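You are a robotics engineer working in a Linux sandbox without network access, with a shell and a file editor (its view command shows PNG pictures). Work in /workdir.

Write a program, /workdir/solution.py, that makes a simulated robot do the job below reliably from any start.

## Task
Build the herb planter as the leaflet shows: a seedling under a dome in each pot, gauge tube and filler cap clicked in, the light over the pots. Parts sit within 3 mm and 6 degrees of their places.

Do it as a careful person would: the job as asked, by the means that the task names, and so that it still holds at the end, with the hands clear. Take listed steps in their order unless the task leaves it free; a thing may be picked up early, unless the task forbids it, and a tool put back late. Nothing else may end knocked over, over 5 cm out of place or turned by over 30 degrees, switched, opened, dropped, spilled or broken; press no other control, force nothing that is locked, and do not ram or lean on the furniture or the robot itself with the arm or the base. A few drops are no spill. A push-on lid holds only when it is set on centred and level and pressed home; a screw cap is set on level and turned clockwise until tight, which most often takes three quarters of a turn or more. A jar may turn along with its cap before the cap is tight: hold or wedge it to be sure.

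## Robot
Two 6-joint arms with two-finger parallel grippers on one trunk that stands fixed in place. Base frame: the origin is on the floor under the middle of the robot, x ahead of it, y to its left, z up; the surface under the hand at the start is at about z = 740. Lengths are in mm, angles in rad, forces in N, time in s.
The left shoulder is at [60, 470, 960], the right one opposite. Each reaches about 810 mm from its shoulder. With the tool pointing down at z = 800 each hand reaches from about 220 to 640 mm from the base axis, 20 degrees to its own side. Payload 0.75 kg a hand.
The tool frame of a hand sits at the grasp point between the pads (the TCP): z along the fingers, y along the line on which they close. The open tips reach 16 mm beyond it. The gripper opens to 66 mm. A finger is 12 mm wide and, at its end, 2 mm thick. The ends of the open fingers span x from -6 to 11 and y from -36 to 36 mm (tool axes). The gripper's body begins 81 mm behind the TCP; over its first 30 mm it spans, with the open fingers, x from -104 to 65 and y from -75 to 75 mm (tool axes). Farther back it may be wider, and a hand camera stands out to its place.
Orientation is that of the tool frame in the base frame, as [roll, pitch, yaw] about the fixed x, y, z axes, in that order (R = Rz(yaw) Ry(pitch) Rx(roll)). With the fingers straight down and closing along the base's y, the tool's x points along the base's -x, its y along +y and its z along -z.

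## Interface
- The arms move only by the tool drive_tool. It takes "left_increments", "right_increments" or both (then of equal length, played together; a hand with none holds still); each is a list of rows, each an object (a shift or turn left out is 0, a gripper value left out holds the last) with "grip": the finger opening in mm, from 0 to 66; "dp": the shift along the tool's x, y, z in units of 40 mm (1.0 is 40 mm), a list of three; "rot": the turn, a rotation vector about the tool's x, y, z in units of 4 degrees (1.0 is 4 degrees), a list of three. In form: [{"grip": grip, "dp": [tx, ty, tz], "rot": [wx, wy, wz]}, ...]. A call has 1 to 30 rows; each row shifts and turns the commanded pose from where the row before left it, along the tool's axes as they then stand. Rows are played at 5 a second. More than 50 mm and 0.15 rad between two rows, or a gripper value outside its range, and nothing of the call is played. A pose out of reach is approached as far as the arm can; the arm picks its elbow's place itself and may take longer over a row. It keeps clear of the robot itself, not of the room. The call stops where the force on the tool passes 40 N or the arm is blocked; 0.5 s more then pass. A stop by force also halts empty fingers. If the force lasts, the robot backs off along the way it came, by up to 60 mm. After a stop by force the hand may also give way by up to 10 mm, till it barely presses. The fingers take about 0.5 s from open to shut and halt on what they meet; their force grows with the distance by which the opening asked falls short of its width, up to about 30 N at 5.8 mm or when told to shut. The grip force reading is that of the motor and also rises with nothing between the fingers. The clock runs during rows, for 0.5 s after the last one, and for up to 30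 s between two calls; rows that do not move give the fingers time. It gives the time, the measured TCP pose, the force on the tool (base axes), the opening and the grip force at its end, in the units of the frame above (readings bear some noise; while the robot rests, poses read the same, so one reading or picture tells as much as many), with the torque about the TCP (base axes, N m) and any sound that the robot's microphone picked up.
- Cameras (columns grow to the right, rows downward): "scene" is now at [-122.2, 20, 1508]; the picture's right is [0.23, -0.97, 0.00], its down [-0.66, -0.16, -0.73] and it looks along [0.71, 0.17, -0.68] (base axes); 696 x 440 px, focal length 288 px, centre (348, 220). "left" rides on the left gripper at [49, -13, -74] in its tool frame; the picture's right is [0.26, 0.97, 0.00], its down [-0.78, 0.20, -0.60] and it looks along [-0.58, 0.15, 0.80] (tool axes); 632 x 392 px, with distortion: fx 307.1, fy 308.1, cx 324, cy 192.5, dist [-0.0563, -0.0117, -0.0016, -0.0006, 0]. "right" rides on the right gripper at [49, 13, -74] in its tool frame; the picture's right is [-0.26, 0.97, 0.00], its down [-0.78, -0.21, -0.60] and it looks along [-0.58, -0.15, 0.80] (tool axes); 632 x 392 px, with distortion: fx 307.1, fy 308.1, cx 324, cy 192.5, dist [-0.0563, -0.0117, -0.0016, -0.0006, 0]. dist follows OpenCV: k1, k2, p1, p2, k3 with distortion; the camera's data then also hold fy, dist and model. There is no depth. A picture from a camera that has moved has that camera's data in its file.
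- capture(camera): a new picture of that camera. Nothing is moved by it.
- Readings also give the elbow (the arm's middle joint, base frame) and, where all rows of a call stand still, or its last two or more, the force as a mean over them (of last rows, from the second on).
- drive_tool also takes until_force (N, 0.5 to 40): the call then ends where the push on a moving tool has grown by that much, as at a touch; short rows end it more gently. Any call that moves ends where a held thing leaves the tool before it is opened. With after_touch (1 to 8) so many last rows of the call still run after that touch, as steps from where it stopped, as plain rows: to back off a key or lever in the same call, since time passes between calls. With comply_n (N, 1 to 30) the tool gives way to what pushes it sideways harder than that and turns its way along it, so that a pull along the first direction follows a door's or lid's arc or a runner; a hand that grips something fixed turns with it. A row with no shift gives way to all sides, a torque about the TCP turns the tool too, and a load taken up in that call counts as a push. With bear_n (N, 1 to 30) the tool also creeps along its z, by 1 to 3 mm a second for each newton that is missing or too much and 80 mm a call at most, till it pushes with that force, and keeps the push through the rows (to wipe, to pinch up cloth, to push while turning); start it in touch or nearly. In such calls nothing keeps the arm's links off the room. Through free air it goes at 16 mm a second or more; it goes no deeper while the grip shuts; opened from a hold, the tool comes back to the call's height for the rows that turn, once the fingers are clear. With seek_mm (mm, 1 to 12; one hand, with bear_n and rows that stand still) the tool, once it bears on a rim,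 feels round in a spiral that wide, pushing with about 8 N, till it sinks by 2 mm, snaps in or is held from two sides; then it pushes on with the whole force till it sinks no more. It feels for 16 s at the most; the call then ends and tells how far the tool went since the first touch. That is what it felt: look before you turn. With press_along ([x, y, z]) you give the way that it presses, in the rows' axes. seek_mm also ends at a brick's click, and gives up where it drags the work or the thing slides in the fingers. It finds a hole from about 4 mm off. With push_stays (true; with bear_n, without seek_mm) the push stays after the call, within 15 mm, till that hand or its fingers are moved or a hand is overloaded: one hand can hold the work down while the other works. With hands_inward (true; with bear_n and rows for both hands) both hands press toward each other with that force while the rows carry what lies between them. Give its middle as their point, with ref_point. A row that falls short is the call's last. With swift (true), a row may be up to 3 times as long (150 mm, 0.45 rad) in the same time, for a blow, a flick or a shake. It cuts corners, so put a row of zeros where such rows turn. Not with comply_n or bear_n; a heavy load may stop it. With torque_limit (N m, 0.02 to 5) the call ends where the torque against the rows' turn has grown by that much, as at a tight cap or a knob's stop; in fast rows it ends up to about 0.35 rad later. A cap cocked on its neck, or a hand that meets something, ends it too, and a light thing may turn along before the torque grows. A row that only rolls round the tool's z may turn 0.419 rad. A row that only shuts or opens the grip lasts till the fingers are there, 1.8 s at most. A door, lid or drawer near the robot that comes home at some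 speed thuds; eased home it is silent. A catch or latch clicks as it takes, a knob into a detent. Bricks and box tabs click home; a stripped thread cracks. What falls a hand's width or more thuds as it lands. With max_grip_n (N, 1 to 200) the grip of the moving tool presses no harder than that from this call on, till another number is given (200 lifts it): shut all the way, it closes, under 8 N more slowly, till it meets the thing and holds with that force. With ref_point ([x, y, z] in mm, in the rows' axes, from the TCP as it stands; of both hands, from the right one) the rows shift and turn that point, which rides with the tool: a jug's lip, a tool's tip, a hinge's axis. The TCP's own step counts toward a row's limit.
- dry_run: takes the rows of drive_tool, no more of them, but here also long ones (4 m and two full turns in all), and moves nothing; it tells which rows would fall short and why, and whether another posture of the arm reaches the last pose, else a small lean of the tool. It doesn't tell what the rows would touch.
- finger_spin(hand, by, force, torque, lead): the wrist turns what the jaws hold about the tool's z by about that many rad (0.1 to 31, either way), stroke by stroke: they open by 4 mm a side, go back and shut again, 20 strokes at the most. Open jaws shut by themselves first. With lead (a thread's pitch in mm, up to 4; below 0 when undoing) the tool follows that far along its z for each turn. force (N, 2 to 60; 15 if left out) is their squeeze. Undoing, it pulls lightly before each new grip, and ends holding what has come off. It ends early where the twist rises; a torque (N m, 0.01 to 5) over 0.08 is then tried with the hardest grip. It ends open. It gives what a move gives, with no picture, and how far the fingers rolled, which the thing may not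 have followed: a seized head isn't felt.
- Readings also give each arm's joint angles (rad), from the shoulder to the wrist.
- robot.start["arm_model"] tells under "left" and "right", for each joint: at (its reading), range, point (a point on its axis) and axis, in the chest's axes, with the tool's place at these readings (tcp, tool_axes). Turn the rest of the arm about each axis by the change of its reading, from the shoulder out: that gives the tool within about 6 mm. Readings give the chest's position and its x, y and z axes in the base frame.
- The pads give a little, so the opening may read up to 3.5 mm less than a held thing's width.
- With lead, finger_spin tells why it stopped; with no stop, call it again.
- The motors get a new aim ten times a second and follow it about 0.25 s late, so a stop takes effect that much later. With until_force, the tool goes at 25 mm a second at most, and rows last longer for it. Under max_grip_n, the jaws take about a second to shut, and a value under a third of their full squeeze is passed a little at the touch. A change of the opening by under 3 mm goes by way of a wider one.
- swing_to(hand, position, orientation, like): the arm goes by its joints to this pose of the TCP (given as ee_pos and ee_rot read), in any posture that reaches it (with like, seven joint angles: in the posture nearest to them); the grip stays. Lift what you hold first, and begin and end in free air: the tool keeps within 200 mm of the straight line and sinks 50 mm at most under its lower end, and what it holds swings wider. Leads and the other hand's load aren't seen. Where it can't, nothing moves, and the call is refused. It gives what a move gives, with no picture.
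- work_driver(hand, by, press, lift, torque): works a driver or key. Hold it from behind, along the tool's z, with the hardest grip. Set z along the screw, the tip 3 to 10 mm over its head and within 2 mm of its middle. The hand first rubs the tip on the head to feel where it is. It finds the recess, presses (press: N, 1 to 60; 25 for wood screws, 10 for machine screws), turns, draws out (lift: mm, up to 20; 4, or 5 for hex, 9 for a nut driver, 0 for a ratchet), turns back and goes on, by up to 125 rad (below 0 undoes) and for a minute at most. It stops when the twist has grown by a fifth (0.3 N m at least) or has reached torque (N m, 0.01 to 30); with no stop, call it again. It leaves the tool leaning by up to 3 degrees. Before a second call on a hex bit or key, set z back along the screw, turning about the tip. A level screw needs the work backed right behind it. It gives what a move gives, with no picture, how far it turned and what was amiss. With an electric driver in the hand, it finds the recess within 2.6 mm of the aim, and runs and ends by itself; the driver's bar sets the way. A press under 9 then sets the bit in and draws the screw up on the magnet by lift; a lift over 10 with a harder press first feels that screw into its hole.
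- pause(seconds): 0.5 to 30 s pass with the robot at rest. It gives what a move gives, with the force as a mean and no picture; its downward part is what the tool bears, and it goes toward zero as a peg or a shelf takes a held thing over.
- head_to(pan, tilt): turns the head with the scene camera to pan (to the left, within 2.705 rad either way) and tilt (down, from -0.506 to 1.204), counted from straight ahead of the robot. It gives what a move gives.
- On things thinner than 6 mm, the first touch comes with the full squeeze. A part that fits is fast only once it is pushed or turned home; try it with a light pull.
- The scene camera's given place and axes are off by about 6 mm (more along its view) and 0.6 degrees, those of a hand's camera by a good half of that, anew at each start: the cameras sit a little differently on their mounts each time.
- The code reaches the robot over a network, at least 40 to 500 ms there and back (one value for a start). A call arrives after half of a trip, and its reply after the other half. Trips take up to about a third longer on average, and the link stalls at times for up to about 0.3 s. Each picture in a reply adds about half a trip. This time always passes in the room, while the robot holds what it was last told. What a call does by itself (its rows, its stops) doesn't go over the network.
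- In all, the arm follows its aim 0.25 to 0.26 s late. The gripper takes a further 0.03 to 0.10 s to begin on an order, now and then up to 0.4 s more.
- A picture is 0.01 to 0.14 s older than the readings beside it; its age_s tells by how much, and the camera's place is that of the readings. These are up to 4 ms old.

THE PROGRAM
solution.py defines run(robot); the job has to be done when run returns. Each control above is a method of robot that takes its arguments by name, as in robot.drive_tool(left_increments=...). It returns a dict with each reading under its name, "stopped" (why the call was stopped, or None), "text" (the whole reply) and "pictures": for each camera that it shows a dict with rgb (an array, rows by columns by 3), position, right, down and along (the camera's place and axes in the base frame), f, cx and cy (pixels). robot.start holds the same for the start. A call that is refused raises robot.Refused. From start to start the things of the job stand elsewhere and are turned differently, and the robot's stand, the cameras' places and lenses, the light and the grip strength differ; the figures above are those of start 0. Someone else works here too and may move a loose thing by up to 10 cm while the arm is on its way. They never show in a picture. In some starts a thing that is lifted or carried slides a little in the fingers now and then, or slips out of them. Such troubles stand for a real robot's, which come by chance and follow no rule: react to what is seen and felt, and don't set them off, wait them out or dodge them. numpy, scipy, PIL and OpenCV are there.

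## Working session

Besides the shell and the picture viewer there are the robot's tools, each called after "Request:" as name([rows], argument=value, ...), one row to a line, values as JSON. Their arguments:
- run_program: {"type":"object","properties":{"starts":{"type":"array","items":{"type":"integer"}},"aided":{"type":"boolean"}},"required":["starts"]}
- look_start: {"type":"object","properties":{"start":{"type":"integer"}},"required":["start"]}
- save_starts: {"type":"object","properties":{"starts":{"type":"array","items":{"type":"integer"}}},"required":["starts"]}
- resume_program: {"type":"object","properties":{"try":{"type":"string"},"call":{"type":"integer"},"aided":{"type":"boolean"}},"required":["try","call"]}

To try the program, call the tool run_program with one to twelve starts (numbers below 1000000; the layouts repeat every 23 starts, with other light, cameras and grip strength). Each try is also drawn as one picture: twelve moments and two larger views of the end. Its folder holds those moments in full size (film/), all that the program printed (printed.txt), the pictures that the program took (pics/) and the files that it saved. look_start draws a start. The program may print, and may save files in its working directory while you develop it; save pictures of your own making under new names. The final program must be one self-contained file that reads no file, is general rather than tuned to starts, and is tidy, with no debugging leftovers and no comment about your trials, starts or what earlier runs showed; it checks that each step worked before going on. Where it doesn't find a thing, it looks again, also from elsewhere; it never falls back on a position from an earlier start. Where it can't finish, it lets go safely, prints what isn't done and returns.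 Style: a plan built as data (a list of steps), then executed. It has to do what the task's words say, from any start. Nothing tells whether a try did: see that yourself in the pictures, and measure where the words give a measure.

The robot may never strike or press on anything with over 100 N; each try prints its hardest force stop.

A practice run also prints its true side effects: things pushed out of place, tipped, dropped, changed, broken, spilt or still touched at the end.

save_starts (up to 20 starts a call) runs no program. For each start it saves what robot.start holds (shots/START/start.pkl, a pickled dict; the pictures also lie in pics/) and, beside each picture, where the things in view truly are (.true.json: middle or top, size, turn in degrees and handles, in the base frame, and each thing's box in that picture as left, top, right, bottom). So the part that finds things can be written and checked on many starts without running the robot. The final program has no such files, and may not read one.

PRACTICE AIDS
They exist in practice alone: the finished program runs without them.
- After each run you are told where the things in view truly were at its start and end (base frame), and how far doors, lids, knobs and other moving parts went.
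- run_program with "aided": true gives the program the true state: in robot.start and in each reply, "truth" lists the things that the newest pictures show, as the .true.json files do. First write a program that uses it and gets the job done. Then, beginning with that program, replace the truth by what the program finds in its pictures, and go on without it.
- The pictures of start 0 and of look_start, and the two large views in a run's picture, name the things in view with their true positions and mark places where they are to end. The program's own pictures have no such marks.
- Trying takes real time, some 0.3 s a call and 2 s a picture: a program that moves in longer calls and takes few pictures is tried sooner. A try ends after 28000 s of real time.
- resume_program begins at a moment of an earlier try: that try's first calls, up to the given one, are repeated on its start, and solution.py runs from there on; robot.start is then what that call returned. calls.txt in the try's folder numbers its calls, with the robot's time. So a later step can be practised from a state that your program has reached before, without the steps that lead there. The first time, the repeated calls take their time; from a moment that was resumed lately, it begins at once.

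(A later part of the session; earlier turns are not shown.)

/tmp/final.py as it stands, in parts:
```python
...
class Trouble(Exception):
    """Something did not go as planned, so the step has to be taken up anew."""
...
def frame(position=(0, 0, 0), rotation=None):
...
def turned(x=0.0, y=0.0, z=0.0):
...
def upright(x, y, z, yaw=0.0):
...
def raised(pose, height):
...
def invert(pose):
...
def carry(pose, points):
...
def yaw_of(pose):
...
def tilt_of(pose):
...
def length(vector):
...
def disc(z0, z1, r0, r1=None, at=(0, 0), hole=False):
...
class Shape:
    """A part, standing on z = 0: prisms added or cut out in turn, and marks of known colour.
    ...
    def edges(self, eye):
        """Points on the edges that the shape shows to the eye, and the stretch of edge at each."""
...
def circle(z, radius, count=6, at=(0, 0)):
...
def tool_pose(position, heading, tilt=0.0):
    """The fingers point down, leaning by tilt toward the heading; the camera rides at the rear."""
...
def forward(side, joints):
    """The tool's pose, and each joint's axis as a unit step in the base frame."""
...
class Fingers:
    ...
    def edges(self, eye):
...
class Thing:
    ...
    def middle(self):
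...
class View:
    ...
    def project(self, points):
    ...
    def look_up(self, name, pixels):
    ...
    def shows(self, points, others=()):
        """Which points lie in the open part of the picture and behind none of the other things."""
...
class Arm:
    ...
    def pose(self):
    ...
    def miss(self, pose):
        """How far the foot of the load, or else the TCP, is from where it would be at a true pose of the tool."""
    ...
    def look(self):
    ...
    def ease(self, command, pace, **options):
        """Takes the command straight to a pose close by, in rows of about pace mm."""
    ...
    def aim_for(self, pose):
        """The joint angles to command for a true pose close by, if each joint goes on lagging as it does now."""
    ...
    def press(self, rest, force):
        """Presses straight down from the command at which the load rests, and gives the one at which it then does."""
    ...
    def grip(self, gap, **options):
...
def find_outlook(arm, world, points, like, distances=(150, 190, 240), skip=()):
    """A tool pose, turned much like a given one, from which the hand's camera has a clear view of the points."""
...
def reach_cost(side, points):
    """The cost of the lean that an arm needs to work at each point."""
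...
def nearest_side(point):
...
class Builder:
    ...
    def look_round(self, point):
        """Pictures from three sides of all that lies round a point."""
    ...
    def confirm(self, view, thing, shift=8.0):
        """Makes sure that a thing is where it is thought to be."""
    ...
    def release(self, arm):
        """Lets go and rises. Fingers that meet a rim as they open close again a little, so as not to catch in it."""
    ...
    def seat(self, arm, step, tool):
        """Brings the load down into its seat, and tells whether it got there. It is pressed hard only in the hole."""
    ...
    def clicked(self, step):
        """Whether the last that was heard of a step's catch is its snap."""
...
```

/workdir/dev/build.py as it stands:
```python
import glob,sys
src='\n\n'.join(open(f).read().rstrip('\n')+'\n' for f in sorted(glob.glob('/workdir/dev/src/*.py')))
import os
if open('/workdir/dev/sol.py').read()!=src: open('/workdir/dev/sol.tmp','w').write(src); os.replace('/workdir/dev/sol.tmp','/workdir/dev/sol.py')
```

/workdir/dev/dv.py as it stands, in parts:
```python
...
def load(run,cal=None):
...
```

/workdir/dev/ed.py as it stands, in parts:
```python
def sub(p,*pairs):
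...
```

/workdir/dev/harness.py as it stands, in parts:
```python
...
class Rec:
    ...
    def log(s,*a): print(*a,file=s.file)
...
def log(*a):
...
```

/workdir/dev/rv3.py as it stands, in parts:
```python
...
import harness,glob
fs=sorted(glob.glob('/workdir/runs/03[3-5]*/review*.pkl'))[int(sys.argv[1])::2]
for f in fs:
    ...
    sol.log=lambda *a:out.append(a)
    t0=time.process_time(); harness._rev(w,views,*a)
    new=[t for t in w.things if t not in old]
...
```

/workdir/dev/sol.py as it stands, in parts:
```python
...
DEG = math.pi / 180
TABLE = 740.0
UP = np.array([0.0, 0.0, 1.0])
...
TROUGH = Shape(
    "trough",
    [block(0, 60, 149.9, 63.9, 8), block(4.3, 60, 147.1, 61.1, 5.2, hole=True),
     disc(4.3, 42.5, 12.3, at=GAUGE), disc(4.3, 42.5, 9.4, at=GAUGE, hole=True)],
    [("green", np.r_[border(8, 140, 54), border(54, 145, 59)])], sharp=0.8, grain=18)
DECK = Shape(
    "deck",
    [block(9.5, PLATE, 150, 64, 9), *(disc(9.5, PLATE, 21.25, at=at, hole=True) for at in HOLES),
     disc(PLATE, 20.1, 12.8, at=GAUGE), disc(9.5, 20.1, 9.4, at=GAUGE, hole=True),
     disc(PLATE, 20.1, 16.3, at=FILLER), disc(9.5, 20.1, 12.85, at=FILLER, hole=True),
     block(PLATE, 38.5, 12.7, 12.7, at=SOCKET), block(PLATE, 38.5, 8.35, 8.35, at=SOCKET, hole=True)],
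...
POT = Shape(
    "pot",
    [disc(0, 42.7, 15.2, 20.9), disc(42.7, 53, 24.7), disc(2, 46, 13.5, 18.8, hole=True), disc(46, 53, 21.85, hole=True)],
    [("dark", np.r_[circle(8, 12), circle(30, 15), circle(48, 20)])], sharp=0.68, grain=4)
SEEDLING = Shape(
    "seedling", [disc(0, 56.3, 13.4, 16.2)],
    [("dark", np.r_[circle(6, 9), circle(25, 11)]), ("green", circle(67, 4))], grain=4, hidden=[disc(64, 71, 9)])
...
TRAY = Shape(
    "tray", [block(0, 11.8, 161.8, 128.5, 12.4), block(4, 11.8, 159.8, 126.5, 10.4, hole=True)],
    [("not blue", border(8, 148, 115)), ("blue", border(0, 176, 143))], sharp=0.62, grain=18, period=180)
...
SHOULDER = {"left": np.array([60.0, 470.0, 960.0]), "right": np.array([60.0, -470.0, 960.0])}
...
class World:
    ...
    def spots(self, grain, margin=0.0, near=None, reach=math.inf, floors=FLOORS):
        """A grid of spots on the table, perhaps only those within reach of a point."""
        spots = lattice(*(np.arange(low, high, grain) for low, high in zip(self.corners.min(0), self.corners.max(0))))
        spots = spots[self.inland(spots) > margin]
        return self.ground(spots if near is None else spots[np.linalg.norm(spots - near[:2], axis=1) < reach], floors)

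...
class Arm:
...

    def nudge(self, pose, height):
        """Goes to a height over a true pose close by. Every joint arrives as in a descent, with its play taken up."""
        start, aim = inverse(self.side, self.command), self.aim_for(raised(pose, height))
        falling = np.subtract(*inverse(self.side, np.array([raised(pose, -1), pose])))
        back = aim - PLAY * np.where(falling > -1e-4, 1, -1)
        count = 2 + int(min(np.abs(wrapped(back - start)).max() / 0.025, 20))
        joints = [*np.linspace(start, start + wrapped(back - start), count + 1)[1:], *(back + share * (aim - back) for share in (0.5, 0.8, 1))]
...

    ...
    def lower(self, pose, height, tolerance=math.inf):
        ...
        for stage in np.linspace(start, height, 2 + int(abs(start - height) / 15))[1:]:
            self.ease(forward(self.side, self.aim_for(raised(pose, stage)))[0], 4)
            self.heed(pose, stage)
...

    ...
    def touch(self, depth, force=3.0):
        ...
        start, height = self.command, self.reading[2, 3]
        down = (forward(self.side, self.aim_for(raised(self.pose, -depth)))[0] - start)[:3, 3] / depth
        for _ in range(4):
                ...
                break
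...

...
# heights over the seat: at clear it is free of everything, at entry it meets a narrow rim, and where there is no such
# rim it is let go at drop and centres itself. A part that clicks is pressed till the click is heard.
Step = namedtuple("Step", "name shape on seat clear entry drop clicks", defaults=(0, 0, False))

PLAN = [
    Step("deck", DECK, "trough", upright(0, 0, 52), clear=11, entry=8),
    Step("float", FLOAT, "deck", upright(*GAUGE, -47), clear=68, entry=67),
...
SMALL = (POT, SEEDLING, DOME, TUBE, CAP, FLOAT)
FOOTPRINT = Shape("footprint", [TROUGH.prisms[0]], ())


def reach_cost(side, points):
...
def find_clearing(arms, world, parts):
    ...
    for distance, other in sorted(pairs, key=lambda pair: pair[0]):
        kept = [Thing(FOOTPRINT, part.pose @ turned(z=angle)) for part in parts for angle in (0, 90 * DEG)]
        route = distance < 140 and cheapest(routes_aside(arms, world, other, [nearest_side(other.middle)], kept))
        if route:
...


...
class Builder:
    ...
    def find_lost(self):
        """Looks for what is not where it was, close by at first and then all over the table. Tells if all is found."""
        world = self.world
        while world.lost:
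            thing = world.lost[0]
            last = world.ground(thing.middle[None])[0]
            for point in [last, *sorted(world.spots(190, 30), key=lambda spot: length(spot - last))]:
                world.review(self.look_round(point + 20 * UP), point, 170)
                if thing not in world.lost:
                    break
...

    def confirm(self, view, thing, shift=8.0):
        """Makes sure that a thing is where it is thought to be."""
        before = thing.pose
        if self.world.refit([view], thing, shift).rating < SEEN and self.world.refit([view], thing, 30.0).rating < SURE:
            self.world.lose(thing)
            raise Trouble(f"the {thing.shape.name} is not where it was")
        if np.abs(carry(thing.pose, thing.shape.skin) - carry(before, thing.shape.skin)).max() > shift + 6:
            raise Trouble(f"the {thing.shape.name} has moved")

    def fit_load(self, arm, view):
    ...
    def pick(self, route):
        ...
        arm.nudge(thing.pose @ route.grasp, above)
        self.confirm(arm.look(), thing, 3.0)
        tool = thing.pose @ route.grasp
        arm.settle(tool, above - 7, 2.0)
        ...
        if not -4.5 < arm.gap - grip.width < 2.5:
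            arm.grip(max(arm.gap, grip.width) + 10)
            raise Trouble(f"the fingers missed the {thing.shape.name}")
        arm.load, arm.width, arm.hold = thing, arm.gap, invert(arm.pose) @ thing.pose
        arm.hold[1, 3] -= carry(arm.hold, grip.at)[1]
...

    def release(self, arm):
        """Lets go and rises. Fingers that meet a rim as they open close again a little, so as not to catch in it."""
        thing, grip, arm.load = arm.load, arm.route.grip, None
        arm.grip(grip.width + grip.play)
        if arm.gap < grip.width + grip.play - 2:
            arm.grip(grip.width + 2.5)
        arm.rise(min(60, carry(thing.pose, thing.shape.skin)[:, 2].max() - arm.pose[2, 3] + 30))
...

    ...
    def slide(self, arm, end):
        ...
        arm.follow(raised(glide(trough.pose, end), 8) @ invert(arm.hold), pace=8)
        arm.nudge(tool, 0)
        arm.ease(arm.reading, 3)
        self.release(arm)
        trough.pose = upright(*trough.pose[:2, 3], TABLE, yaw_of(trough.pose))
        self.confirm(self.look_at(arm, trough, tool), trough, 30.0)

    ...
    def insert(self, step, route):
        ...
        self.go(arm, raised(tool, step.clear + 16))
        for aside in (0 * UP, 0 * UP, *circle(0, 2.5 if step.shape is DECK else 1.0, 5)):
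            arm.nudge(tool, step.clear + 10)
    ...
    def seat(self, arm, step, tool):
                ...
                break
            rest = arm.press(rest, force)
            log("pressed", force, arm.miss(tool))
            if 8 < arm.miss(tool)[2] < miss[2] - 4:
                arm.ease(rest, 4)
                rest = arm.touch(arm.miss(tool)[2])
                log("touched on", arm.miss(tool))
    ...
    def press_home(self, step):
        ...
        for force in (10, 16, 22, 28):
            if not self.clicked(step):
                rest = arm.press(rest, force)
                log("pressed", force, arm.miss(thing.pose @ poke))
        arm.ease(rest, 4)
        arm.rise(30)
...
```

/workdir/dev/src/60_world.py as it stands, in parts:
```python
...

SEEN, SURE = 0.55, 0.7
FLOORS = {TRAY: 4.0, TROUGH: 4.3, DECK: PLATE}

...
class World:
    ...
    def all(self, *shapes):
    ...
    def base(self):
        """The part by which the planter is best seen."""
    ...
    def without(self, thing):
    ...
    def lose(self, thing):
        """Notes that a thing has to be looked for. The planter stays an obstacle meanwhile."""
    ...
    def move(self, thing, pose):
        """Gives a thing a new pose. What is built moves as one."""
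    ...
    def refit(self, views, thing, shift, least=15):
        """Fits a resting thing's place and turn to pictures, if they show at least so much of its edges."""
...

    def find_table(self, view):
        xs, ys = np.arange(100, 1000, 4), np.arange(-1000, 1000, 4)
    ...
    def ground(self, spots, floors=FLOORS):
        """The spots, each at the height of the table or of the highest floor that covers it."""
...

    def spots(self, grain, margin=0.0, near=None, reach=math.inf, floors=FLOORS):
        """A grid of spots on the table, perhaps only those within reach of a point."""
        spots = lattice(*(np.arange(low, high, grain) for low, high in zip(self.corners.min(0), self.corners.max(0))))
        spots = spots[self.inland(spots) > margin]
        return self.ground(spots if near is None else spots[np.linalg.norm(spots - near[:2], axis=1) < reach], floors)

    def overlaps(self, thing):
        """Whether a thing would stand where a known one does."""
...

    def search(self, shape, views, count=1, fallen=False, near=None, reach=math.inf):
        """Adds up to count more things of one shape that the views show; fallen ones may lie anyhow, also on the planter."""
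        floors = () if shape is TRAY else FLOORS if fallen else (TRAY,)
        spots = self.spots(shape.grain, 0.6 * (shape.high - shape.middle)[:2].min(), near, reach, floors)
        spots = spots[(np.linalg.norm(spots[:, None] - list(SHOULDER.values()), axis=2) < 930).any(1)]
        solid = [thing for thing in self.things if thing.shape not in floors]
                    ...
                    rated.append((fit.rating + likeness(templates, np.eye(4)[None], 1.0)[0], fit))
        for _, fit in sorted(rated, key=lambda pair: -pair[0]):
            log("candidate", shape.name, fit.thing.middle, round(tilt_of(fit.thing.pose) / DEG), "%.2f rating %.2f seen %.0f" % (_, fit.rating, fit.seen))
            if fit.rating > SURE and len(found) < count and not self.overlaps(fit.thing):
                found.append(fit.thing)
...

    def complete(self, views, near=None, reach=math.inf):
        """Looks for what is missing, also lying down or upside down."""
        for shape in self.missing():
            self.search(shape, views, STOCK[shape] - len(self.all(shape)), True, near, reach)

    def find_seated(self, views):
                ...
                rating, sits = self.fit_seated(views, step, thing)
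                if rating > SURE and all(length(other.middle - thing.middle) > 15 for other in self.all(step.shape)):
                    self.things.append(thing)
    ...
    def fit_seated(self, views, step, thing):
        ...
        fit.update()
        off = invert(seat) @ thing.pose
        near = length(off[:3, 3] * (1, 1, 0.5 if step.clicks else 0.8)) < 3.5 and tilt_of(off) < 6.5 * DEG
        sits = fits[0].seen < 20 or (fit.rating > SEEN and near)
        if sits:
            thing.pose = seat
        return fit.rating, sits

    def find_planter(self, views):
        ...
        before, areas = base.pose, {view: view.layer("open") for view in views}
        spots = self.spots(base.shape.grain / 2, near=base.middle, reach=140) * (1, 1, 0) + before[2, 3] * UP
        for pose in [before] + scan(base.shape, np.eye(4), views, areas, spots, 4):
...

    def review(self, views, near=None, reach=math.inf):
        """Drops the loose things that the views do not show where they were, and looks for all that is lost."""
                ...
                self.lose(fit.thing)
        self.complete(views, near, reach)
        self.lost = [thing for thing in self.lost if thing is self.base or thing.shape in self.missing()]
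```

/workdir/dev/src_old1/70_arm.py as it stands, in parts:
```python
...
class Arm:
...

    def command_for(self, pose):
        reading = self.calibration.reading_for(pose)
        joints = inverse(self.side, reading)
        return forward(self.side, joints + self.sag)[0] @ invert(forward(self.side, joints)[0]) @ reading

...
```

```bash
cd /workdir/dev; cat ed.py; cp -r src src_old9; python - <<'E'
from ed import *
sub('90_build','''    def confirm(self, view, thing, shift=8.0):
        """Makes sure that a thing is where it is thought to be."""
        before = thing.pose
        if self.world.refit([view], thing, shift).rating < SEEN and self.world.refit([view], thing, 30.0).rating < SURE:
            self.world.lose(thing)
            raise Trouble(f"the {thing.shape.name} is not where it was")
        if np.abs(carry(thing.pose, thing.shape.skin) - carry(before, thing.shape.skin)).max() > shift + 6:
            raise Trouble(f"the {thing.shape.name} has moved")
''','''    def confirm(self, view, thing, shift=8.0, close=False):
        """Makes sure that a thing is where it is thought to be. From close by, a dark one shows few edges."""
        world, before = self.world, thing.pose
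        seen = world.refit([view], thing, shift).rating > SEEN or (close and world.coloured([view], thing, "dark", "green") > 0.8)
        if not seen or np.abs(carry(thing.pose, thing.shape.skin) - carry(before, thing.shape.skin)).max() > shift + 6:
            world.move(thing, before)
            world.lose(thing)
            raise Trouble(f"the {thing.shape.name} is not where it was")
''',
'''        self.confirm(arm.look(), thing, 3.0)
        tool =''','''        self.confirm(arm.look(), thing, 3.0, close=thing.shape in (POT, SEEDLING))
        tool =''',
'''            arm.grip(max(arm.gap, grip.width) + 10)
''','''            arm.grip(max(arm.gap, grip.width) + 10)
            self.world.lose(thing)
''',
'''        thing, grip, arm.load = arm.load, arm.route.grip, None
''','''        thing, grip, arm.load = arm.load, arm.route.grip, None
        if thing.shape is TROUGH:
            thing.pose = upright(*thing.pose[:2, 3], TABLE, yaw_of(thing.pose))
''',
'''        arm.nudge(tool, 0)
        arm.ease(arm.reading, 3)
        self.release(arm)
        trough.pose = upright(*trough.pose[:2, 3], TABLE, yaw_of(trough.pose))
''','''        arm.ease(arm.command_for(tool), 4)
        arm.ease(arm.reading, 3)
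        self.release(arm)
''',
'''*circle(0, 2.5 if step.shape is DECK else 1.0, 5)):''','''*circle(0, 2.5 if step.shape is DECK else 1.2, 5)[[0, 2, 4, 1, 3]]):''',
'''            if not self.clicked(step):
                rest = arm.press(rest, force)
                log("pressed", force, arm.miss(thing.pose @ poke))
''','''            rest = arm.press(rest, force)
            log("pressed", force, arm.miss(thing.pose @ poke))
            if self.clicked(step):
                break
''',
'''        """Looks for what is not where it was, close by at first and then all over the table. Tells if all is found."""
        world = self.world
        while world.lost:
            thing = world.lost[0]
            last = world.ground(thing.middle[None])[0]
            for point in [last, *sorted(world.spots(190, 30), key=lambda spot: length(spot - last))]:
                world.review(self.look_round(point + 20 * UP), point, 170)
''','''        """Looks for what is not where it was: close by, all over the table, and then for fainter likenesses. Tells if all is found."""
        world = self.world
        while world.lost:
            thing = world.lost[0]
            last = world.ground(thing.middle[None])[0]
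            spots = [spot for spot in world.spots(190, 30) if reach_cost(nearest_side(spot), spot) < np.inf]
            for bar, point in itertools.product((ALIKE, ALIKE - 0.4), [last, *sorted(spots, key=lambda spot: length(spot - last))]):
                world.review(self.look_round(point + 20 * UP), point, bar)
''')
sub('70_arm','''    def nudge(self, pose, height):''','''    def command_for(self, pose):
        return forward(self.side, self.aim_for(pose))[0]

    def nudge(self, pose, height):''',
'''self.ease(forward(self.side, self.aim_for(raised(pose, stage)))[0], 4)''','''self.ease(self.command_for(raised(pose, stage)), 4)''',
'''(forward(self.side, self.aim_for(raised(self.pose, -depth)))[0] - start)''','''(self.command_for(raised(self.pose, -depth)) - start)''')
sub('60_world','''SEEN, SURE = 0.55, 0.7
''','''# Ratings of a thing's edges that show it where it should be, or anywhere; and the sum with its likeness for a fallen one.
SEEN, SURE, ALIKE = 0.55, 0.7, 2.1
''',
'''    def search(self, shape, views, count=1, fallen=False, near=None, reach=math.inf):
        """Adds up to count more things of one shape that the views show; fallen ones may lie anyhow, also on the planter."""
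        floors = () if shape is TRAY else FLOORS if fallen else (TRAY,)
        spots = self.spots(shape.grain, 0.6 * (shape.high - shape.middle)[:2].min(), near, reach, floors)
''','''    def search(self, shape, views, count=1, fallen=False, near=None, bar=0.0):
        """Adds up to count more things of one shape that the views show; fallen ones may lie anyhow, also on the planter."""
        floors = () if shape is TRAY else FLOORS if fallen else (TRAY,)
        spots = self.spots(shape.grain, 0.4 * (shape.high - shape.middle)[:2].min(), near, floors)
''',
'''        for _, fit in sorted(rated, key=lambda pair: -pair[0]):
            log("candidate", shape.name, fit.thing.middle, round(tilt_of(fit.thing.pose) / DEG), "%.2f rating %.2f seen %.0f" % (_, fit.rating, fit.seen))
            if fit.rating > SURE and len(found) < count and not self.overlaps(fit.thing):''',
'''        for merit, fit in sorted(rated, key=lambda pair: -pair[0]):
            log("candidate", shape.name, fit.thing.middle, round(tilt_of(fit.thing.pose) / DEG), "%.2f rating %.2f seen %.0f" % (merit, fit.rating, fit.seen))
            if merit > bar and fit.rating > SURE and fit.seen > 20 * bar and len(found) < count and not self.overlaps(fit.thing):''',
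'''    def spots(self, grain, margin=0.0, near=None, reach=math.inf, floors=FLOORS):
        """A grid of spots on the table, perhaps only those within reach of a point."""''','''    def spots(self, grain, margin=0.0, near=None, floors=FLOORS):
        """A grid of spots on the table, perhaps only those near a point."""''',
'''axis=1) < reach], floors)''','''axis=1) < 170], floors)''',
'''    def complete(self, views, near=None, reach=math.inf):''','''    def complete(self, views, near=None, bar=ALIKE):''',
'''True, near, reach)''','''True, near, bar)''',
'''near=base.middle, reach=140)''','''near=base.middle)''',
'''    def review(self, views, near=None, reach=math.inf):''','''    def review(self, views, near, bar):''',
'''        self.complete(views, near, reach)''','''        self.complete(views, near, bar)''',
'''                if rating > SURE and all(''','''                if rating > SURE + 0.1 * (step.shape is POT) and all(''',
'''        off = invert(seat) @ thing.pose
        near = length(off[:3, 3] * (1, 1, 0.5 if step.clicks else 0.8)) < 3.5 and tilt_of(off) < 6.5 * DEG
        sits = fits[0].seen < 20 or (fit.rating > SEEN and near)
        if sits:
            thing.pose = seat
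        return fit.rating, sits
''','''        if self.coloured(views, thing, "green") < 0.3:
            return 0.0, False
        off = invert(seat) @ thing.pose
        near = length(off[:3, 3] * (1, 1, 0.5 if step.clicks else 0.8)) < 3.5 and tilt_of(off) < step.lean * DEG
        sits = fits[0].seen < 20 or (fit.rating > SEEN and near)
        if sits:
            thing.pose = seat
        return fit.rating, sits
''',
'''    def find_table(self, view):''','''    def coloured(self, views, thing, *colours):
        """How well the pictures match a thing's marks of these colours; 0.5 if they show none of them."""
        matches = []
        for view, (colour, marks) in itertools.product(views, thing.shape.marks):
            if colour in colours:
                points = carry(thing.pose, marks)
                matches += list(view.look_up(colour, view.project(points[view.shows(points, self.without(thing))])) / 255)
        return np.mean(matches or [0.5])

    def find_table(self, view):''')
sub('75_plan','''A part that clicks is pressed till the click is heard.
Step = namedtuple("Step", "name shape on seat clear entry drop clicks", defaults=(0, 0, False))''','''A part that clicks is pressed till the click is heard. A part
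# that is seen to lean by more than lean degrees is not in its seat.
Step = namedtuple("Step", "name shape on seat clear entry drop clicks lean", defaults=(0, 0, False, 6.5))''',
'''clear=11, entry=8),''','''clear=11, entry=8, lean=1.8),''')
sub('80_planning','''        kept = [Thing(FOOTPRINT, part.pose @ turned(z=angle)) for part in parts for angle in (0, 90 * DEG)]
        route = distance < 140 and''','''        kept = [Thing(ELBOW_ROOM, frame(part.middle)) for part in parts]
        route = distance < 140 and''',
'''FOOTPRINT = Shape("footprint", [TROUGH.prisms[0]], ())
''','''FOOTPRINT = Shape("footprint", [TROUGH.prisms[0]], ())
ELBOW_ROOM = Shape("elbow room", [disc(-150, 150, 115)], ())
''')
E
python build.py; grep -n "reach" src/60_world.py
```

```text
def sub(p,*pairs):
    p='/workdir/dev/src/'+p; s=open(p).read()
    for a,b in zip(pairs[::2],pairs[1::2]):
        assert s.count(a)==1,(p,a,s.count(a)); s=s.replace(a,b)
    open(p,'w').write(s)
def cut(p,a,b,new):
    p='/workdir/dev/src/'+p; s=open(p).read(); i=s.index(a); j=s.index(b,i) if b else len(s)
    open(p,'w').write(s[:i]+new+s[j:])
82:    def spots(self, grain, margin=0.0, near=None, reach=math.inf, floors=FLOORS):
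83:        """A grid of spots on the table, perhaps only those within reach of a point."""
86:        return self.ground(spots if near is None else spots[np.linalg.norm(spots - near[:2], axis=1) < reach], floors)
94:    def search(self, shape, views, count=1, fallen=False, near=None, reach=math.inf):
97:        spots = self.spots(shape.grain, 0.6 * (shape.high - shape.middle)[:2].min(), near, reach, floors)
119:    def refine(self, views, reaches, shift=3.0):
122:        adjust(views, fits, self.things, reaches, calibrate=True)
178:    def complete(self, views, near=None, reach=math.inf):
181:            self.search(shape, views, STOCK[shape] - len(self.all(shape)), True, near, reach)
212:        spots = self.spots(base.shape.grain / 2, near=base.middle, reach=140) * (1, 1, 0) + before[2, 3] * UP
220:    def review(self, views, near=None, reach=math.inf):
232:        self.complete(views, near, reach)Traceback (most recent call last):
  File "<stdin>", line 2, in <module>
  File "/workdir/dev/ed.py", line 2, in sub
    p='/workdir/dev/src/'+p; s=open(p).read()
                               ~~~~^^^
FileNotFoundError: [Errno 2] No such file or directory: '/workdir/dev/src/90_build'
```

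```bash
cd /workdir/dev; sed -i "s#p='/workdir/dev/src/'+p;#p='/workdir/dev/src/'+p.removesuffix('.py')+'.py';#" ed.py; python - <<'E'
from ed import *
sub('90_build','''    def confirm(self, view, thing, shift=8.0):
        """Makes sure that a thing is where it is thought to be."""
        before = thing.pose
        if self.world.refit([view], thing, shift).rating < SEEN and self.world.refit([view], thing, 30.0).rating < SURE:
            self.world.lose(thing)
            raise Trouble(f"the {thing.shape.name} is not where it was")
        if np.abs(carry(thing.pose, thing.shape.skin) - carry(before, thing.shape.skin)).max() > shift + 6:
            raise Trouble(f"the {thing.shape.name} has moved")
''','''    def confirm(self, view, thing, shift=8.0, close=False):
        """Makes sure that a thing is where it is thought to be. From close by, a dark one shows few edges."""
        world, before = self.world, thing.pose
        seen = world.refit([view], thing, shift).rating > SEEN or (close and world.coloured([view], thing, "dark", "green") > 0.8)
        if not seen or np.abs(carry(thing.pose, thing.shape.skin) - carry(before, thing.shape.skin)).max() > shift + 6:
            world.move(thing, before)
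            world.lose(thing)
            raise Trouble(f"the {thing.shape.name} is not where it was")
''',
'''        self.confirm(arm.look(), thing, 3.0)
        tool =''','''        self.confirm(arm.look(), thing, 3.0, close=thing.shape in (POT, SEEDLING))
        tool =''',
'''            arm.grip(max(arm.gap, grip.width) + 10)
''','''            arm.grip(max(arm.gap, grip.width) + 10)
            self.world.lose(thing)
''',
'''        thing, grip, arm.load = arm.load, arm.route.grip, None
''','''        thing, grip, arm.load = arm.load, arm.route.grip, None
        if thing.shape is TROUGH:
            thing.pose = upright(*thing.pose[:2, 3], TABLE, yaw_of(thing.pose))
''',
'''        arm.nudge(tool, 0)
        arm.ease(arm.reading, 3)
        self.release(arm)
        trough.pose = upright(*trough.pose[:2, 3], TABLE, yaw_of(trough.pose))
''','''        arm.ease(arm.command_for(tool), 4)
        arm.ease(arm.reading, 3)
        self.release(arm)
''',
'''*circle(0, 2.5 if step.shape is DECK else 1.0, 5)):''','''*circle(0, 2.5 if step.shape is DECK else 1.2, 5)[[0, 2, 4, 1, 3]]):''',
'''            if not self.clicked(step):
                rest = arm.press(rest, force)
                log("pressed", force, arm.miss(thing.pose @ poke))
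''','''            rest = arm.press(rest, force)
            log("pressed", force, arm.miss(thing.pose @ poke))
            if self.clicked(step):
                break
''',
'''        """Looks for what is not where it was, close by at first and then all over the table. Tells if all is found."""
        world = self.world
        while world.lost:
            thing = world.lost[0]
            last = world.ground(thing.middle[None])[0]
            for point in [last, *sorted(world.spots(190, 30), key=lambda spot: length(spot - last))]:
                world.review(self.look_round(point + 20 * UP), point, 170)
''','''        """Looks for what is lost: close by, all over the table, and then for fainter likenesses. Tells if all is found."""
        world = self.world
        while world.lost:
            thing = world.lost[0]
            last = world.ground(thing.middle[None])[0]
            spots = [spot for spot in world.spots(190, 30) if reach_cost(nearest_side(spot), spot) < np.inf]
            for bar, point in itertools.product((ALIKE, ALIKE - 0.4), [last, *sorted(spots, key=lambda spot: length(spot - last))]):
                world.review(self.look_round(point + 20 * UP), point, bar)
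''')
sub('70_arm','''    def nudge(self, pose, height):''','''    def command_for(self, pose):
        return forward(self.side, self.aim_for(pose))[0]

    def nudge(self, pose, height):''',
'''self.ease(forward(self.side, self.aim_for(raised(pose, stage)))[0], 4)''','''self.ease(self.command_for(raised(pose, stage)), 4)''',
'''(forward(self.side, self.aim_for(raised(self.pose, -depth)))[0] - start)''','''(self.command_for(raised(self.pose, -depth)) - start)''')
sub('60_world','''SEEN, SURE = 0.55, 0.7
''','''# Ratings of a thing's edges that show it where it should be, or anywhere; and the sum with its likeness for a fallen one.
SEEN, SURE, ALIKE = 0.55, 0.7, 2.1
''',
'''    def search(self, shape, views, count=1, fallen=False, near=None, reach=math.inf):
        """Adds up to count more things of one shape that the views show; fallen ones may lie anyhow, also on the planter."""
        floors = () if shape is TRAY else FLOORS if fallen else (TRAY,)
        spots = self.spots(shape.grain, 0.6 * (shape.high - shape.middle)[:2].min(), near, reach, floors)
''','''    def search(self, shape, views, count=1, fallen=False, near=None, bar=0.0):
        """Adds up to count more things of one shape that the views show; fallen ones may lie anyhow, also on the planter."""
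        floors = () if shape is TRAY else FLOORS if fallen else (TRAY,)
        spots = self.spots(shape.grain, 0.6 * (shape.high - shape.middle)[:2].min(), near, floors)
''',
'''        for _, fit in sorted(rated, key=lambda pair: -pair[0]):
            log("candidate", shape.name, fit.thing.middle, round(tilt_of(fit.thing.pose) / DEG), "%.2f rating %.2f seen %.0f" % (_, fit.rating, fit.seen))
            if fit.rating > SURE and len(found) < count and not self.overlaps(fit.thing):''',
'''        for merit, fit in sorted(rated, key=lambda pair: -pair[0]):
            log("candidate", shape.name, fit.thing.middle, round(tilt_of(fit.thing.pose) / DEG), "%.2f rating %.2f seen %.0f" % (merit, fit.rating, fit.seen))
            if merit > bar and fit.rating > SURE and fit.seen > 20 * bar and len(found) < count and not self.overlaps(fit.thing):''',
'''    def spots(self, grain, margin=0.0, near=None, reach=math.inf, floors=FLOORS):
        """A grid of spots on the table, perhaps only those within reach of a point."""''','''    def spots(self, grain, margin=0.0, near=None, floors=FLOORS):
        """A grid of spots on the table, perhaps only those near a point."""''',
'''axis=1) < reach], floors)''','''axis=1) < 170], floors)''',
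'''    def complete(self, views, near=None, reach=math.inf):''','''    def complete(self, views, near=None, bar=ALIKE):''',
'''True, near, reach)''','''True, near, bar)''',
'''near=base.middle, reach=140)''','''near=base.middle)''',
'''    def review(self, views, near=None, reach=math.inf):''','''    def review(self, views, near, bar):''',
'''        self.complete(views, near, reach)''','''        self.complete(views, near, bar)''',
'''                if rating > SURE and all(''','''                if rating > SURE + 0.1 * (step.shape is POT) and all(''',
'''        off = invert(seat) @ thing.pose
        near = length(off[:3, 3] * (1, 1, 0.5 if step.clicks else 0.8)) < 3.5 and tilt_of(off) < 6.5 * DEG
''','''        if self.coloured(views, thing, "green") < 0.3:
            return 0.0, False
        off = invert(seat) @ thing.pose
        near = length(off[:3, 3] * (1, 1, 0.5 if step.clicks else 0.8)) < 3.5 and tilt_of(off) < step.lean * DEG
''',
'''    def find_table(self, view):''','''    def coloured(self, views, thing, *colours):
        """How well the pictures match a thing's marks of these colours; 0.5 if they show none of them."""
        matches = []
        for view, (colour, marks) in itertools.product(views, thing.shape.marks):
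            if colour in colours:
                points = carry(thing.pose, marks)
                matches += list(view.look_up(colour, view.project(points[view.shows(points, self.without(thing))])) / 255)
        return np.mean(matches or [0.5])

    def find_table(self, view):''')
sub('75_plan','''A part that clicks is pressed till the click is heard.
Step = namedtuple("Step", "name shape on seat clear entry drop clicks", defaults=(0, 0, False))''','''A part that clicks is pressed till the click is heard. A part
# that is seen to lean by more than lean degrees is not in its seat.
Step = namedtuple("Step", "name shape on seat clear entry drop clicks lean", defaults=(0, 0, False, 6.5))''',
'''clear=11, entry=8),''','''clear=11, entry=8, lean=1.8),''')
sub('80_planning','''        kept = [Thing(FOOTPRINT, part.pose @ turned(z=angle)) for part in parts for angle in (0, 90 * DEG)]
        route = distance < 140 and''','''        kept = [Thing(ELBOW_ROOM, frame(part.middle)) for part in parts]
        route = distance < 140 and''',
'''FOOTPRINT = Shape("footprint", [TROUGH.prisms[0]], ())
''','''FOOTPRINT = Shape("footprint", [TROUGH.prisms[0]], ())
ELBOW_ROOM = Shape("elbow room", [disc(-150, 150, 115)], ())
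''')
E
python build.py; cat psim.py; cat stub.py
```

```text
from harness import *
import re
def surveys():
    out={}
    for d in sorted(glob.glob('/workdir/runs/03[2-9]_*')+glob.glob('/workdir/runs/0[4-9]*_*')):
        if os.path.exists(d+'/cp_survey.pkl'):
            b,_=pickle.load(open(d+'/cp_survey.pkl','rb'))
            if len(b.world.things)==sum(STOCK.values()) and "033_start66" not in d: out[int(d.split('start')[1])%23]=d
    return out
def shove(w,t,rng):
    for _ in range(50):
        a=rng.uniform(0,2*math.pi); d=rng.uniform(60,100)
        p=w.ground((t.pose[:3,3]+d*np.array([math.cos(a),math.sin(a),0]))[None],(TRAY,))[0]
        pose=frame(p,(turned(z=rng.uniform(-.2,.2))@t.pose)[:3,:3]); pts=carry(pose,t.shape.skin)
        others=[Thing(FOOTPRINT,o.pose) if o.shape is TROUGH else o for o in w.without(t) if o.shape is not TRAY]
        if w.inland(pts).min()>10 and room_for(pts,others,-np.inf).min()>CLEAR and min(length((p-s)[:2]) for s in SHOULDER.values())<REACH and abs(p[2]-t.pose[2,3])<2.5:
            t.pose=pose; return
CLEAR,REACH=15,700
def play(d,seed=None):
    b,_=pickle.load(open(d+'/cp_survey.pkl','rb')); w=b.world; out=[]; rng=np.random.default_rng(seed); moved=set()
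    def note(r,tag=''): out.append((r.thing.shape.name.split()[-1]+tag,r.arm.side[0],round(math.acos(-r.grasp[2,2])/DEG),round(r.cost,1)))
    for k in range(12):
        r=find_siting_move(b.arms,w)
        if not r: break
        note(r,'>'); r.thing.pose=r.end
    for step in b.in_order():
        for k in range(8):
            seat=w.built[step.on].pose@step.seat
            r=find_move(b.arms,w,w.loose(step.shape),raised(seat,step.drop)@turns_of(step.shape),step.clear+16-step.drop)
            if r and seed is not None and r.thing not in moved and rng.random()<0.35:
                moved.add(r.thing); shove(w,r.thing,rng); continue
            if not r: out.append(('NONE '+step.name,'',0,99)); r=Route(99,w.loose(step.shape)[0],None,None,None,None,seat,True); break
            note(r,'' if r.final else '>')
            if r.final: break
            r.thing.pose=r.end
        else: out.append(('LOOP '+step.name,'',0,99)); r=Route(99,w.loose(step.shape)[0],None,None,None,None,seat,True)
        r.thing.pose=seat; w.built[step.name]=r.thing
    return out
if __name__=='__main__':
    S=surveys(); part=int(sys.argv[1]); seeds=[None] if len(sys.argv)<3 else range(int(sys.argv[2]),int(sys.argv[3]))
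    for k in sorted(S)[part::2]:
        for seed in seeds:
            t=time.process_time(); o=play(S[k],seed)
            print(k,seed,'n',len(o),'cpu %.0f'%(time.process_time()-t),' '.join(f'{n}:{s}{t}/{c}' for n,s,t,c in o if c>7 or '>' in n),flush=True)
import sys; sys.path.insert(0,'/workdir/dev')
from harness import *
def run(robot):
    whole(robot)
```

```bash
cd /workdir/dev; sed -i 's/harness._rev(w,views,\*a)/harness._rev(w,views,a[0],ALIKE)/' rv3.py rv2.py; sed -i "s#03\[3-5\]\*/review#03[45]*/review#" rv3.py; cat > tout.py <<'E'
from harness import *
for d in ('035_start85','035_start86','035_start90'):
    b,_=pickle.load(open(f'/workdir/runs/{d}/cp_inspect.pkl' if d[-1]!='6' else f'/workdir/runs/{d}/cp_withdraw.pkl','rb')); w=b.world
    spots=[s for s in w.spots(190,30) if reach_cost(nearest_side(s),s)<np.inf]; bad=[]
    for p in spots:
        p=p+20*UP; arm=next(a for a in b.arms if a.side==nearest_side(p)); out,points=p-SHOULDER[arm.side],circle(p[2],65,8,p)
        for swing in (-80,0,80):
            if find_outlook(arm,w,points,tool_pose(p,math.atan2(out[1],out[0])+swing*DEG),(290,330,380)) is None: bad.append((p,swing))
    print(d,len(spots),[s[:2].round().tolist() for s in spots],bad)
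E
python tout.py; (python rv3.py 0 > /tmp/r0.txt &  python rv3.py 1 > /tmp/r1.txt; wait); sort /tmp/r0.txt /tmp/r1.txt | grep -v "\[\]$" | grep -v start74 | cut -c1-200; sort /tmp/r0.txt /tmp/r1.txt | grep "\[\]$" | cut -c4-24 | tr '\n' ';'
```

```text
035_start85 12 [[406.0, -290.0], [406.0, -100.0], [406.0, 90.0], [406.0, 280.0], [406.0, 470.0], [406.0, 660.0], [596.0, -290.0], [596.0, -100.0], [596.0, 90.0], [596.0, 280.0], [596.0, 470.0], [596.0, 660.0]] []
035_start86 11 [[410.0, -386.0], [410.0, -196.0], [410.0, -6.0], [410.0, 184.0], [410.0, 374.0], [410.0, 564.0], [600.0, -386.0], [600.0, -196.0], [600.0, 184.0], [600.0, 374.0], [600.0, 564.0]] []
035_start90 12 [[402.0, -390.0], [402.0, -200.0], [402.0, -10.0], [402.0, 180.0], [402.0, 370.0], [402.0, 560.0], [592.0, -390.0], [592.0, -200.0], [592.0, -10.0], [592.0, 180.0], [592.0, 370.0], [592.0, 560.0]] []
034_start70/review0473 ['seedling'] 2s [('seedling', [763, -195, 776], 0, '2.87 rating 1.10 seen 133')]
034_start71/review0434 ['seedling'] 1s [('seedling', [276, 34, 802], 0, 'seated')]
034_start71/review0447 ['dome'] 7s [('dome', [578, 7, 761], 0, '2.61 rating 0.94 seen 228')]
034_start71/review0476 ['seedling'] 4s [('seedling', [356, -455, 776], 0, '2.20 rating 0.84 seen 90')]
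034_start72/review0630 ['post'] 4s [('post', [596, 362, 751], 90, '2.84 rating 1.11 seen 114')]
034_start72/review0638 ['post'] 7s [('post', [595, 362, 752], 90, '2.89 rating 1.11 seen 200')]
034_start72/review0646 ['post'] 7s [('post', [596, 362, 752], 90, '2.89 rating 1.10 seen 200')]
034_start75/review0453 ['seedling'] 2s [('seedling', [318, 33, 802], 0, 'seated')]
034_start75/review0495 ['seedling'] 5s [('seedling', [343, -224, 759], 87, '2.23 rating 0.89 seen 133')]
035_start85/review0385 ['seedling'] 9s [('seedling', [245, -177, 776], 0, '2.46 rating 0.95 seen 119')]
035_start85/review0401 ['seedling'] 9s [('seedling', [245, -177, 776], 0, '2.41 rating 0.89 seen 120')]
_start71/review0422 [;_start71/review0428 [;_start71/review0440 [;_start71/review0470 [;_start73/review0395 [;_start73/review0402 [;_start73/review0409 [;_start73/review0416 [;_start73/review0422 [;_start73/review0429 [;_start73/review0435 [;_start73/review0442 [;_start73/review0448 [;_start73/review0455 [;_start73/review0462 [;_start73/review0469 [;_start73/review0475 [;_start73/review0482 [;_start73/review0488 [;_start73/review0495 [;_start73/review0501 [;_start73/review0508 [;_start73/review0515 [;_start75/review0378 [;_start75/review0384 [;_start75/review0391 [;_start75/review0398 [;_start75/review0404 [;_start75/review0411 [;_start76/review0350 [;_start79/review0386 [;_start85/review0486 [;_start85/review0492 [;_start86/review0222 [;_start86/review0228 [;_start86/review0294 [;_start86/review0300 [;_start86/review0306 [;_start88/review0851 [;_start88/review0857 [;_start88/review0864 [;
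```

```bash
cd /workdir/dev; python - <<'E'
from ed import *
sub('60_world','''np.arange(low, high, grain) for low''','''np.arange(low + grain / 2, high, grain) for low''')
sub('90_build','''if reach_cost(nearest_side(spot), spot) < np.inf]''','''if length(spot - SHOULDER[nearest_side(spot)]) < 830]''')
E
python build.py; sed -i 's/if reach_cost(nearest_side(s),s)<np.inf\]/if length(s-SHOULDER[nearest_side(s)])<830]/' tout.py; python tout.py; (python psim.py 0 > /tmp/p0.txt & python psim.py 1 > /tmp/p1.txt; wait); sort -n /tmp/p0.txt /tmp/p1.txt | cut -c1-220
```

```text
035_start85 18 [[311.0, -385.0], [311.0, -195.0], [311.0, -5.0], [311.0, 185.0], [311.0, 375.0], [311.0, 565.0], [501.0, -385.0], [501.0, -195.0], [501.0, -5.0], [501.0, 185.0], [501.0, 375.0], [501.0, 565.0], [691.0, -385.0], [691.0, -195.0], [691.0, -5.0], [691.0, 185.0], [691.0, 375.0], [691.0, 565.0]] []
035_start86 18 [[315.0, -481.0], [315.0, -291.0], [315.0, -101.0], [315.0, 89.0], [315.0, 279.0], [315.0, 469.0], [505.0, -481.0], [505.0, -291.0], [505.0, -101.0], [505.0, 89.0], [505.0, 279.0], [505.0, 469.0], [695.0, -481.0], [695.0, -291.0], [695.0, -101.0], [695.0, 89.0], [695.0, 279.0], [695.0, 469.0]] []
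035_start90 18 [[307.0, -485.0], [307.0, -295.0], [307.0, -105.0], [307.0, 85.0], [307.0, 275.0], [307.0, 465.0], [497.0, -485.0], [497.0, -295.0], [497.0, -105.0], [497.0, 85.0], [497.0, 275.0], [497.0, 465.0], [687.0, -485.0], [687.0, -295.0], [687.0, -105.0], [687.0, 85.0], [687.0, 275.0], [687.0, 465.0]] []
0 None n 21 cpu 19 pot>:l0/0.0 pot>:r0/0.0 trough>:r16/0.7
1 None n 21 cpu 35 pot>:l0/0.0 seedling>:r0/0.0 trough>:l8/0.2 cap:r39/8.4 seedling:r53/11.0 seedling:r56/11.8
2 None n 20 cpu 24 pot>:l8/0.5 trough>:l16/0.6
3 None n 19 cpu 13 trough>:r0/0.4
4 None n 21 cpu 22 pot>:r0/0.0 dome>:r0/0.0 trough>:l8/0.2 dome:r53/10.3
5 None n 20 cpu 19 dome>:r24/2.7 trough>:l8/0.1
6 None n 21 cpu 22 pot>:r0/0.0 pot>:r0/0.0 trough>:l16/0.7
7 None n 20 cpu 16 seedling>:r8/0.2 trough>:l8/0.1
8 None n 22 cpu 27 pot>:l0/0.0 dome>:r0/0.0 trough>:l0/0.0 cap>:r24/9.4 dome:l45/7.8
9 None n 22 cpu 37 pot>:l0/0.0 pot>:r0/0.0 seedling>:r8/0.1 trough>:l0/0.0 cap:r45/7.3
10 None n 21 cpu 16 pot>:r0/0.0 dome>:l0/0.0 trough>:r8/0.6
11 None n 21 cpu 20 dome>:r0/0.0 dome>:l0/0.0 trough>:l0/0.0
12 None n 19 cpu 15 trough>:l8/0.1
13 None n 22 cpu 27 pot>:l0/0.0 seedling>:r0/0.0 trough>:l0/0.1 cap>:r32/10.7
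14 None n 21 cpu 20 seedling>:r0/0.0 seedling>:r16/0.7 trough>:l0/0.0
15 None n 23 cpu 40 seedling>:l0/0.0 dome>:l0/0.0 trough>:l0/0.1 float>:r0/3.2 tube>:r0/3.1 pot:r50/10.1
16 None n 21 cpu 22 trough>:l0/0.0 float>:r0/4.2 tube>:r0/4.1
17 None n 20 cpu 16 pot>:l0/0.1 trough>:l8/0.7
18 None n 21 cpu 34 seedling>:r0/0.0 pot>:l0/0.1 trough>:l24/2.1
19 None n 24 cpu 46 cap>:r0/0.0 dome>:l16/2.2 trough>:l0/0.2 pot>:r0/0.0 trough>:l0/0.2 cap>:r0/9.3 tube:r53/9.3
20 None n 19 cpu 15 trough>:l0/0.0
21 None n 21 cpu 21 pot>:l0/0.0 pot>:l16/0.5 trough>:l0/0.1
22 None n 21 cpu 18 pot>:r0/0.0 pot>:r0/0.0 trough>:l16/0.6
```

```bash
cd /workdir/dev; cat final.py; python final.py /workdir/solution.py; cd /workdir; python -m pyflakes solution.py 2>&1 | head; grep -n "log(\|show_route\|dump(" solution.py; wc solution.py; awk 'length>140' solution.py | wc -l; python -c "import solution"
```

```text
"""Writes the self-contained program: sol.py without the logging calls."""
import re,sys,ast
out=[l for l in open('/workdir/dev/sol.py').read().split('\n') if not re.match(r'\s*(log|show_route|dump)\(',l)]
src='\n'.join(out); ast.parse(src); assert not re.search(r'(?<![.\w])(log|show_route|dump)\(',src)
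open(sys.argv[1],'w').write(src); print(len(out),'lines; longest',max(map(len,out)))
2139 lines; longest 156
python3.13: No module named pyflakes
450:    logs = np.log(cv2.GaussianBlur(rgb.astype(np.float32), (0, 0), 0.8) + 8)
  2138  12909 108107 solution.py
8
```

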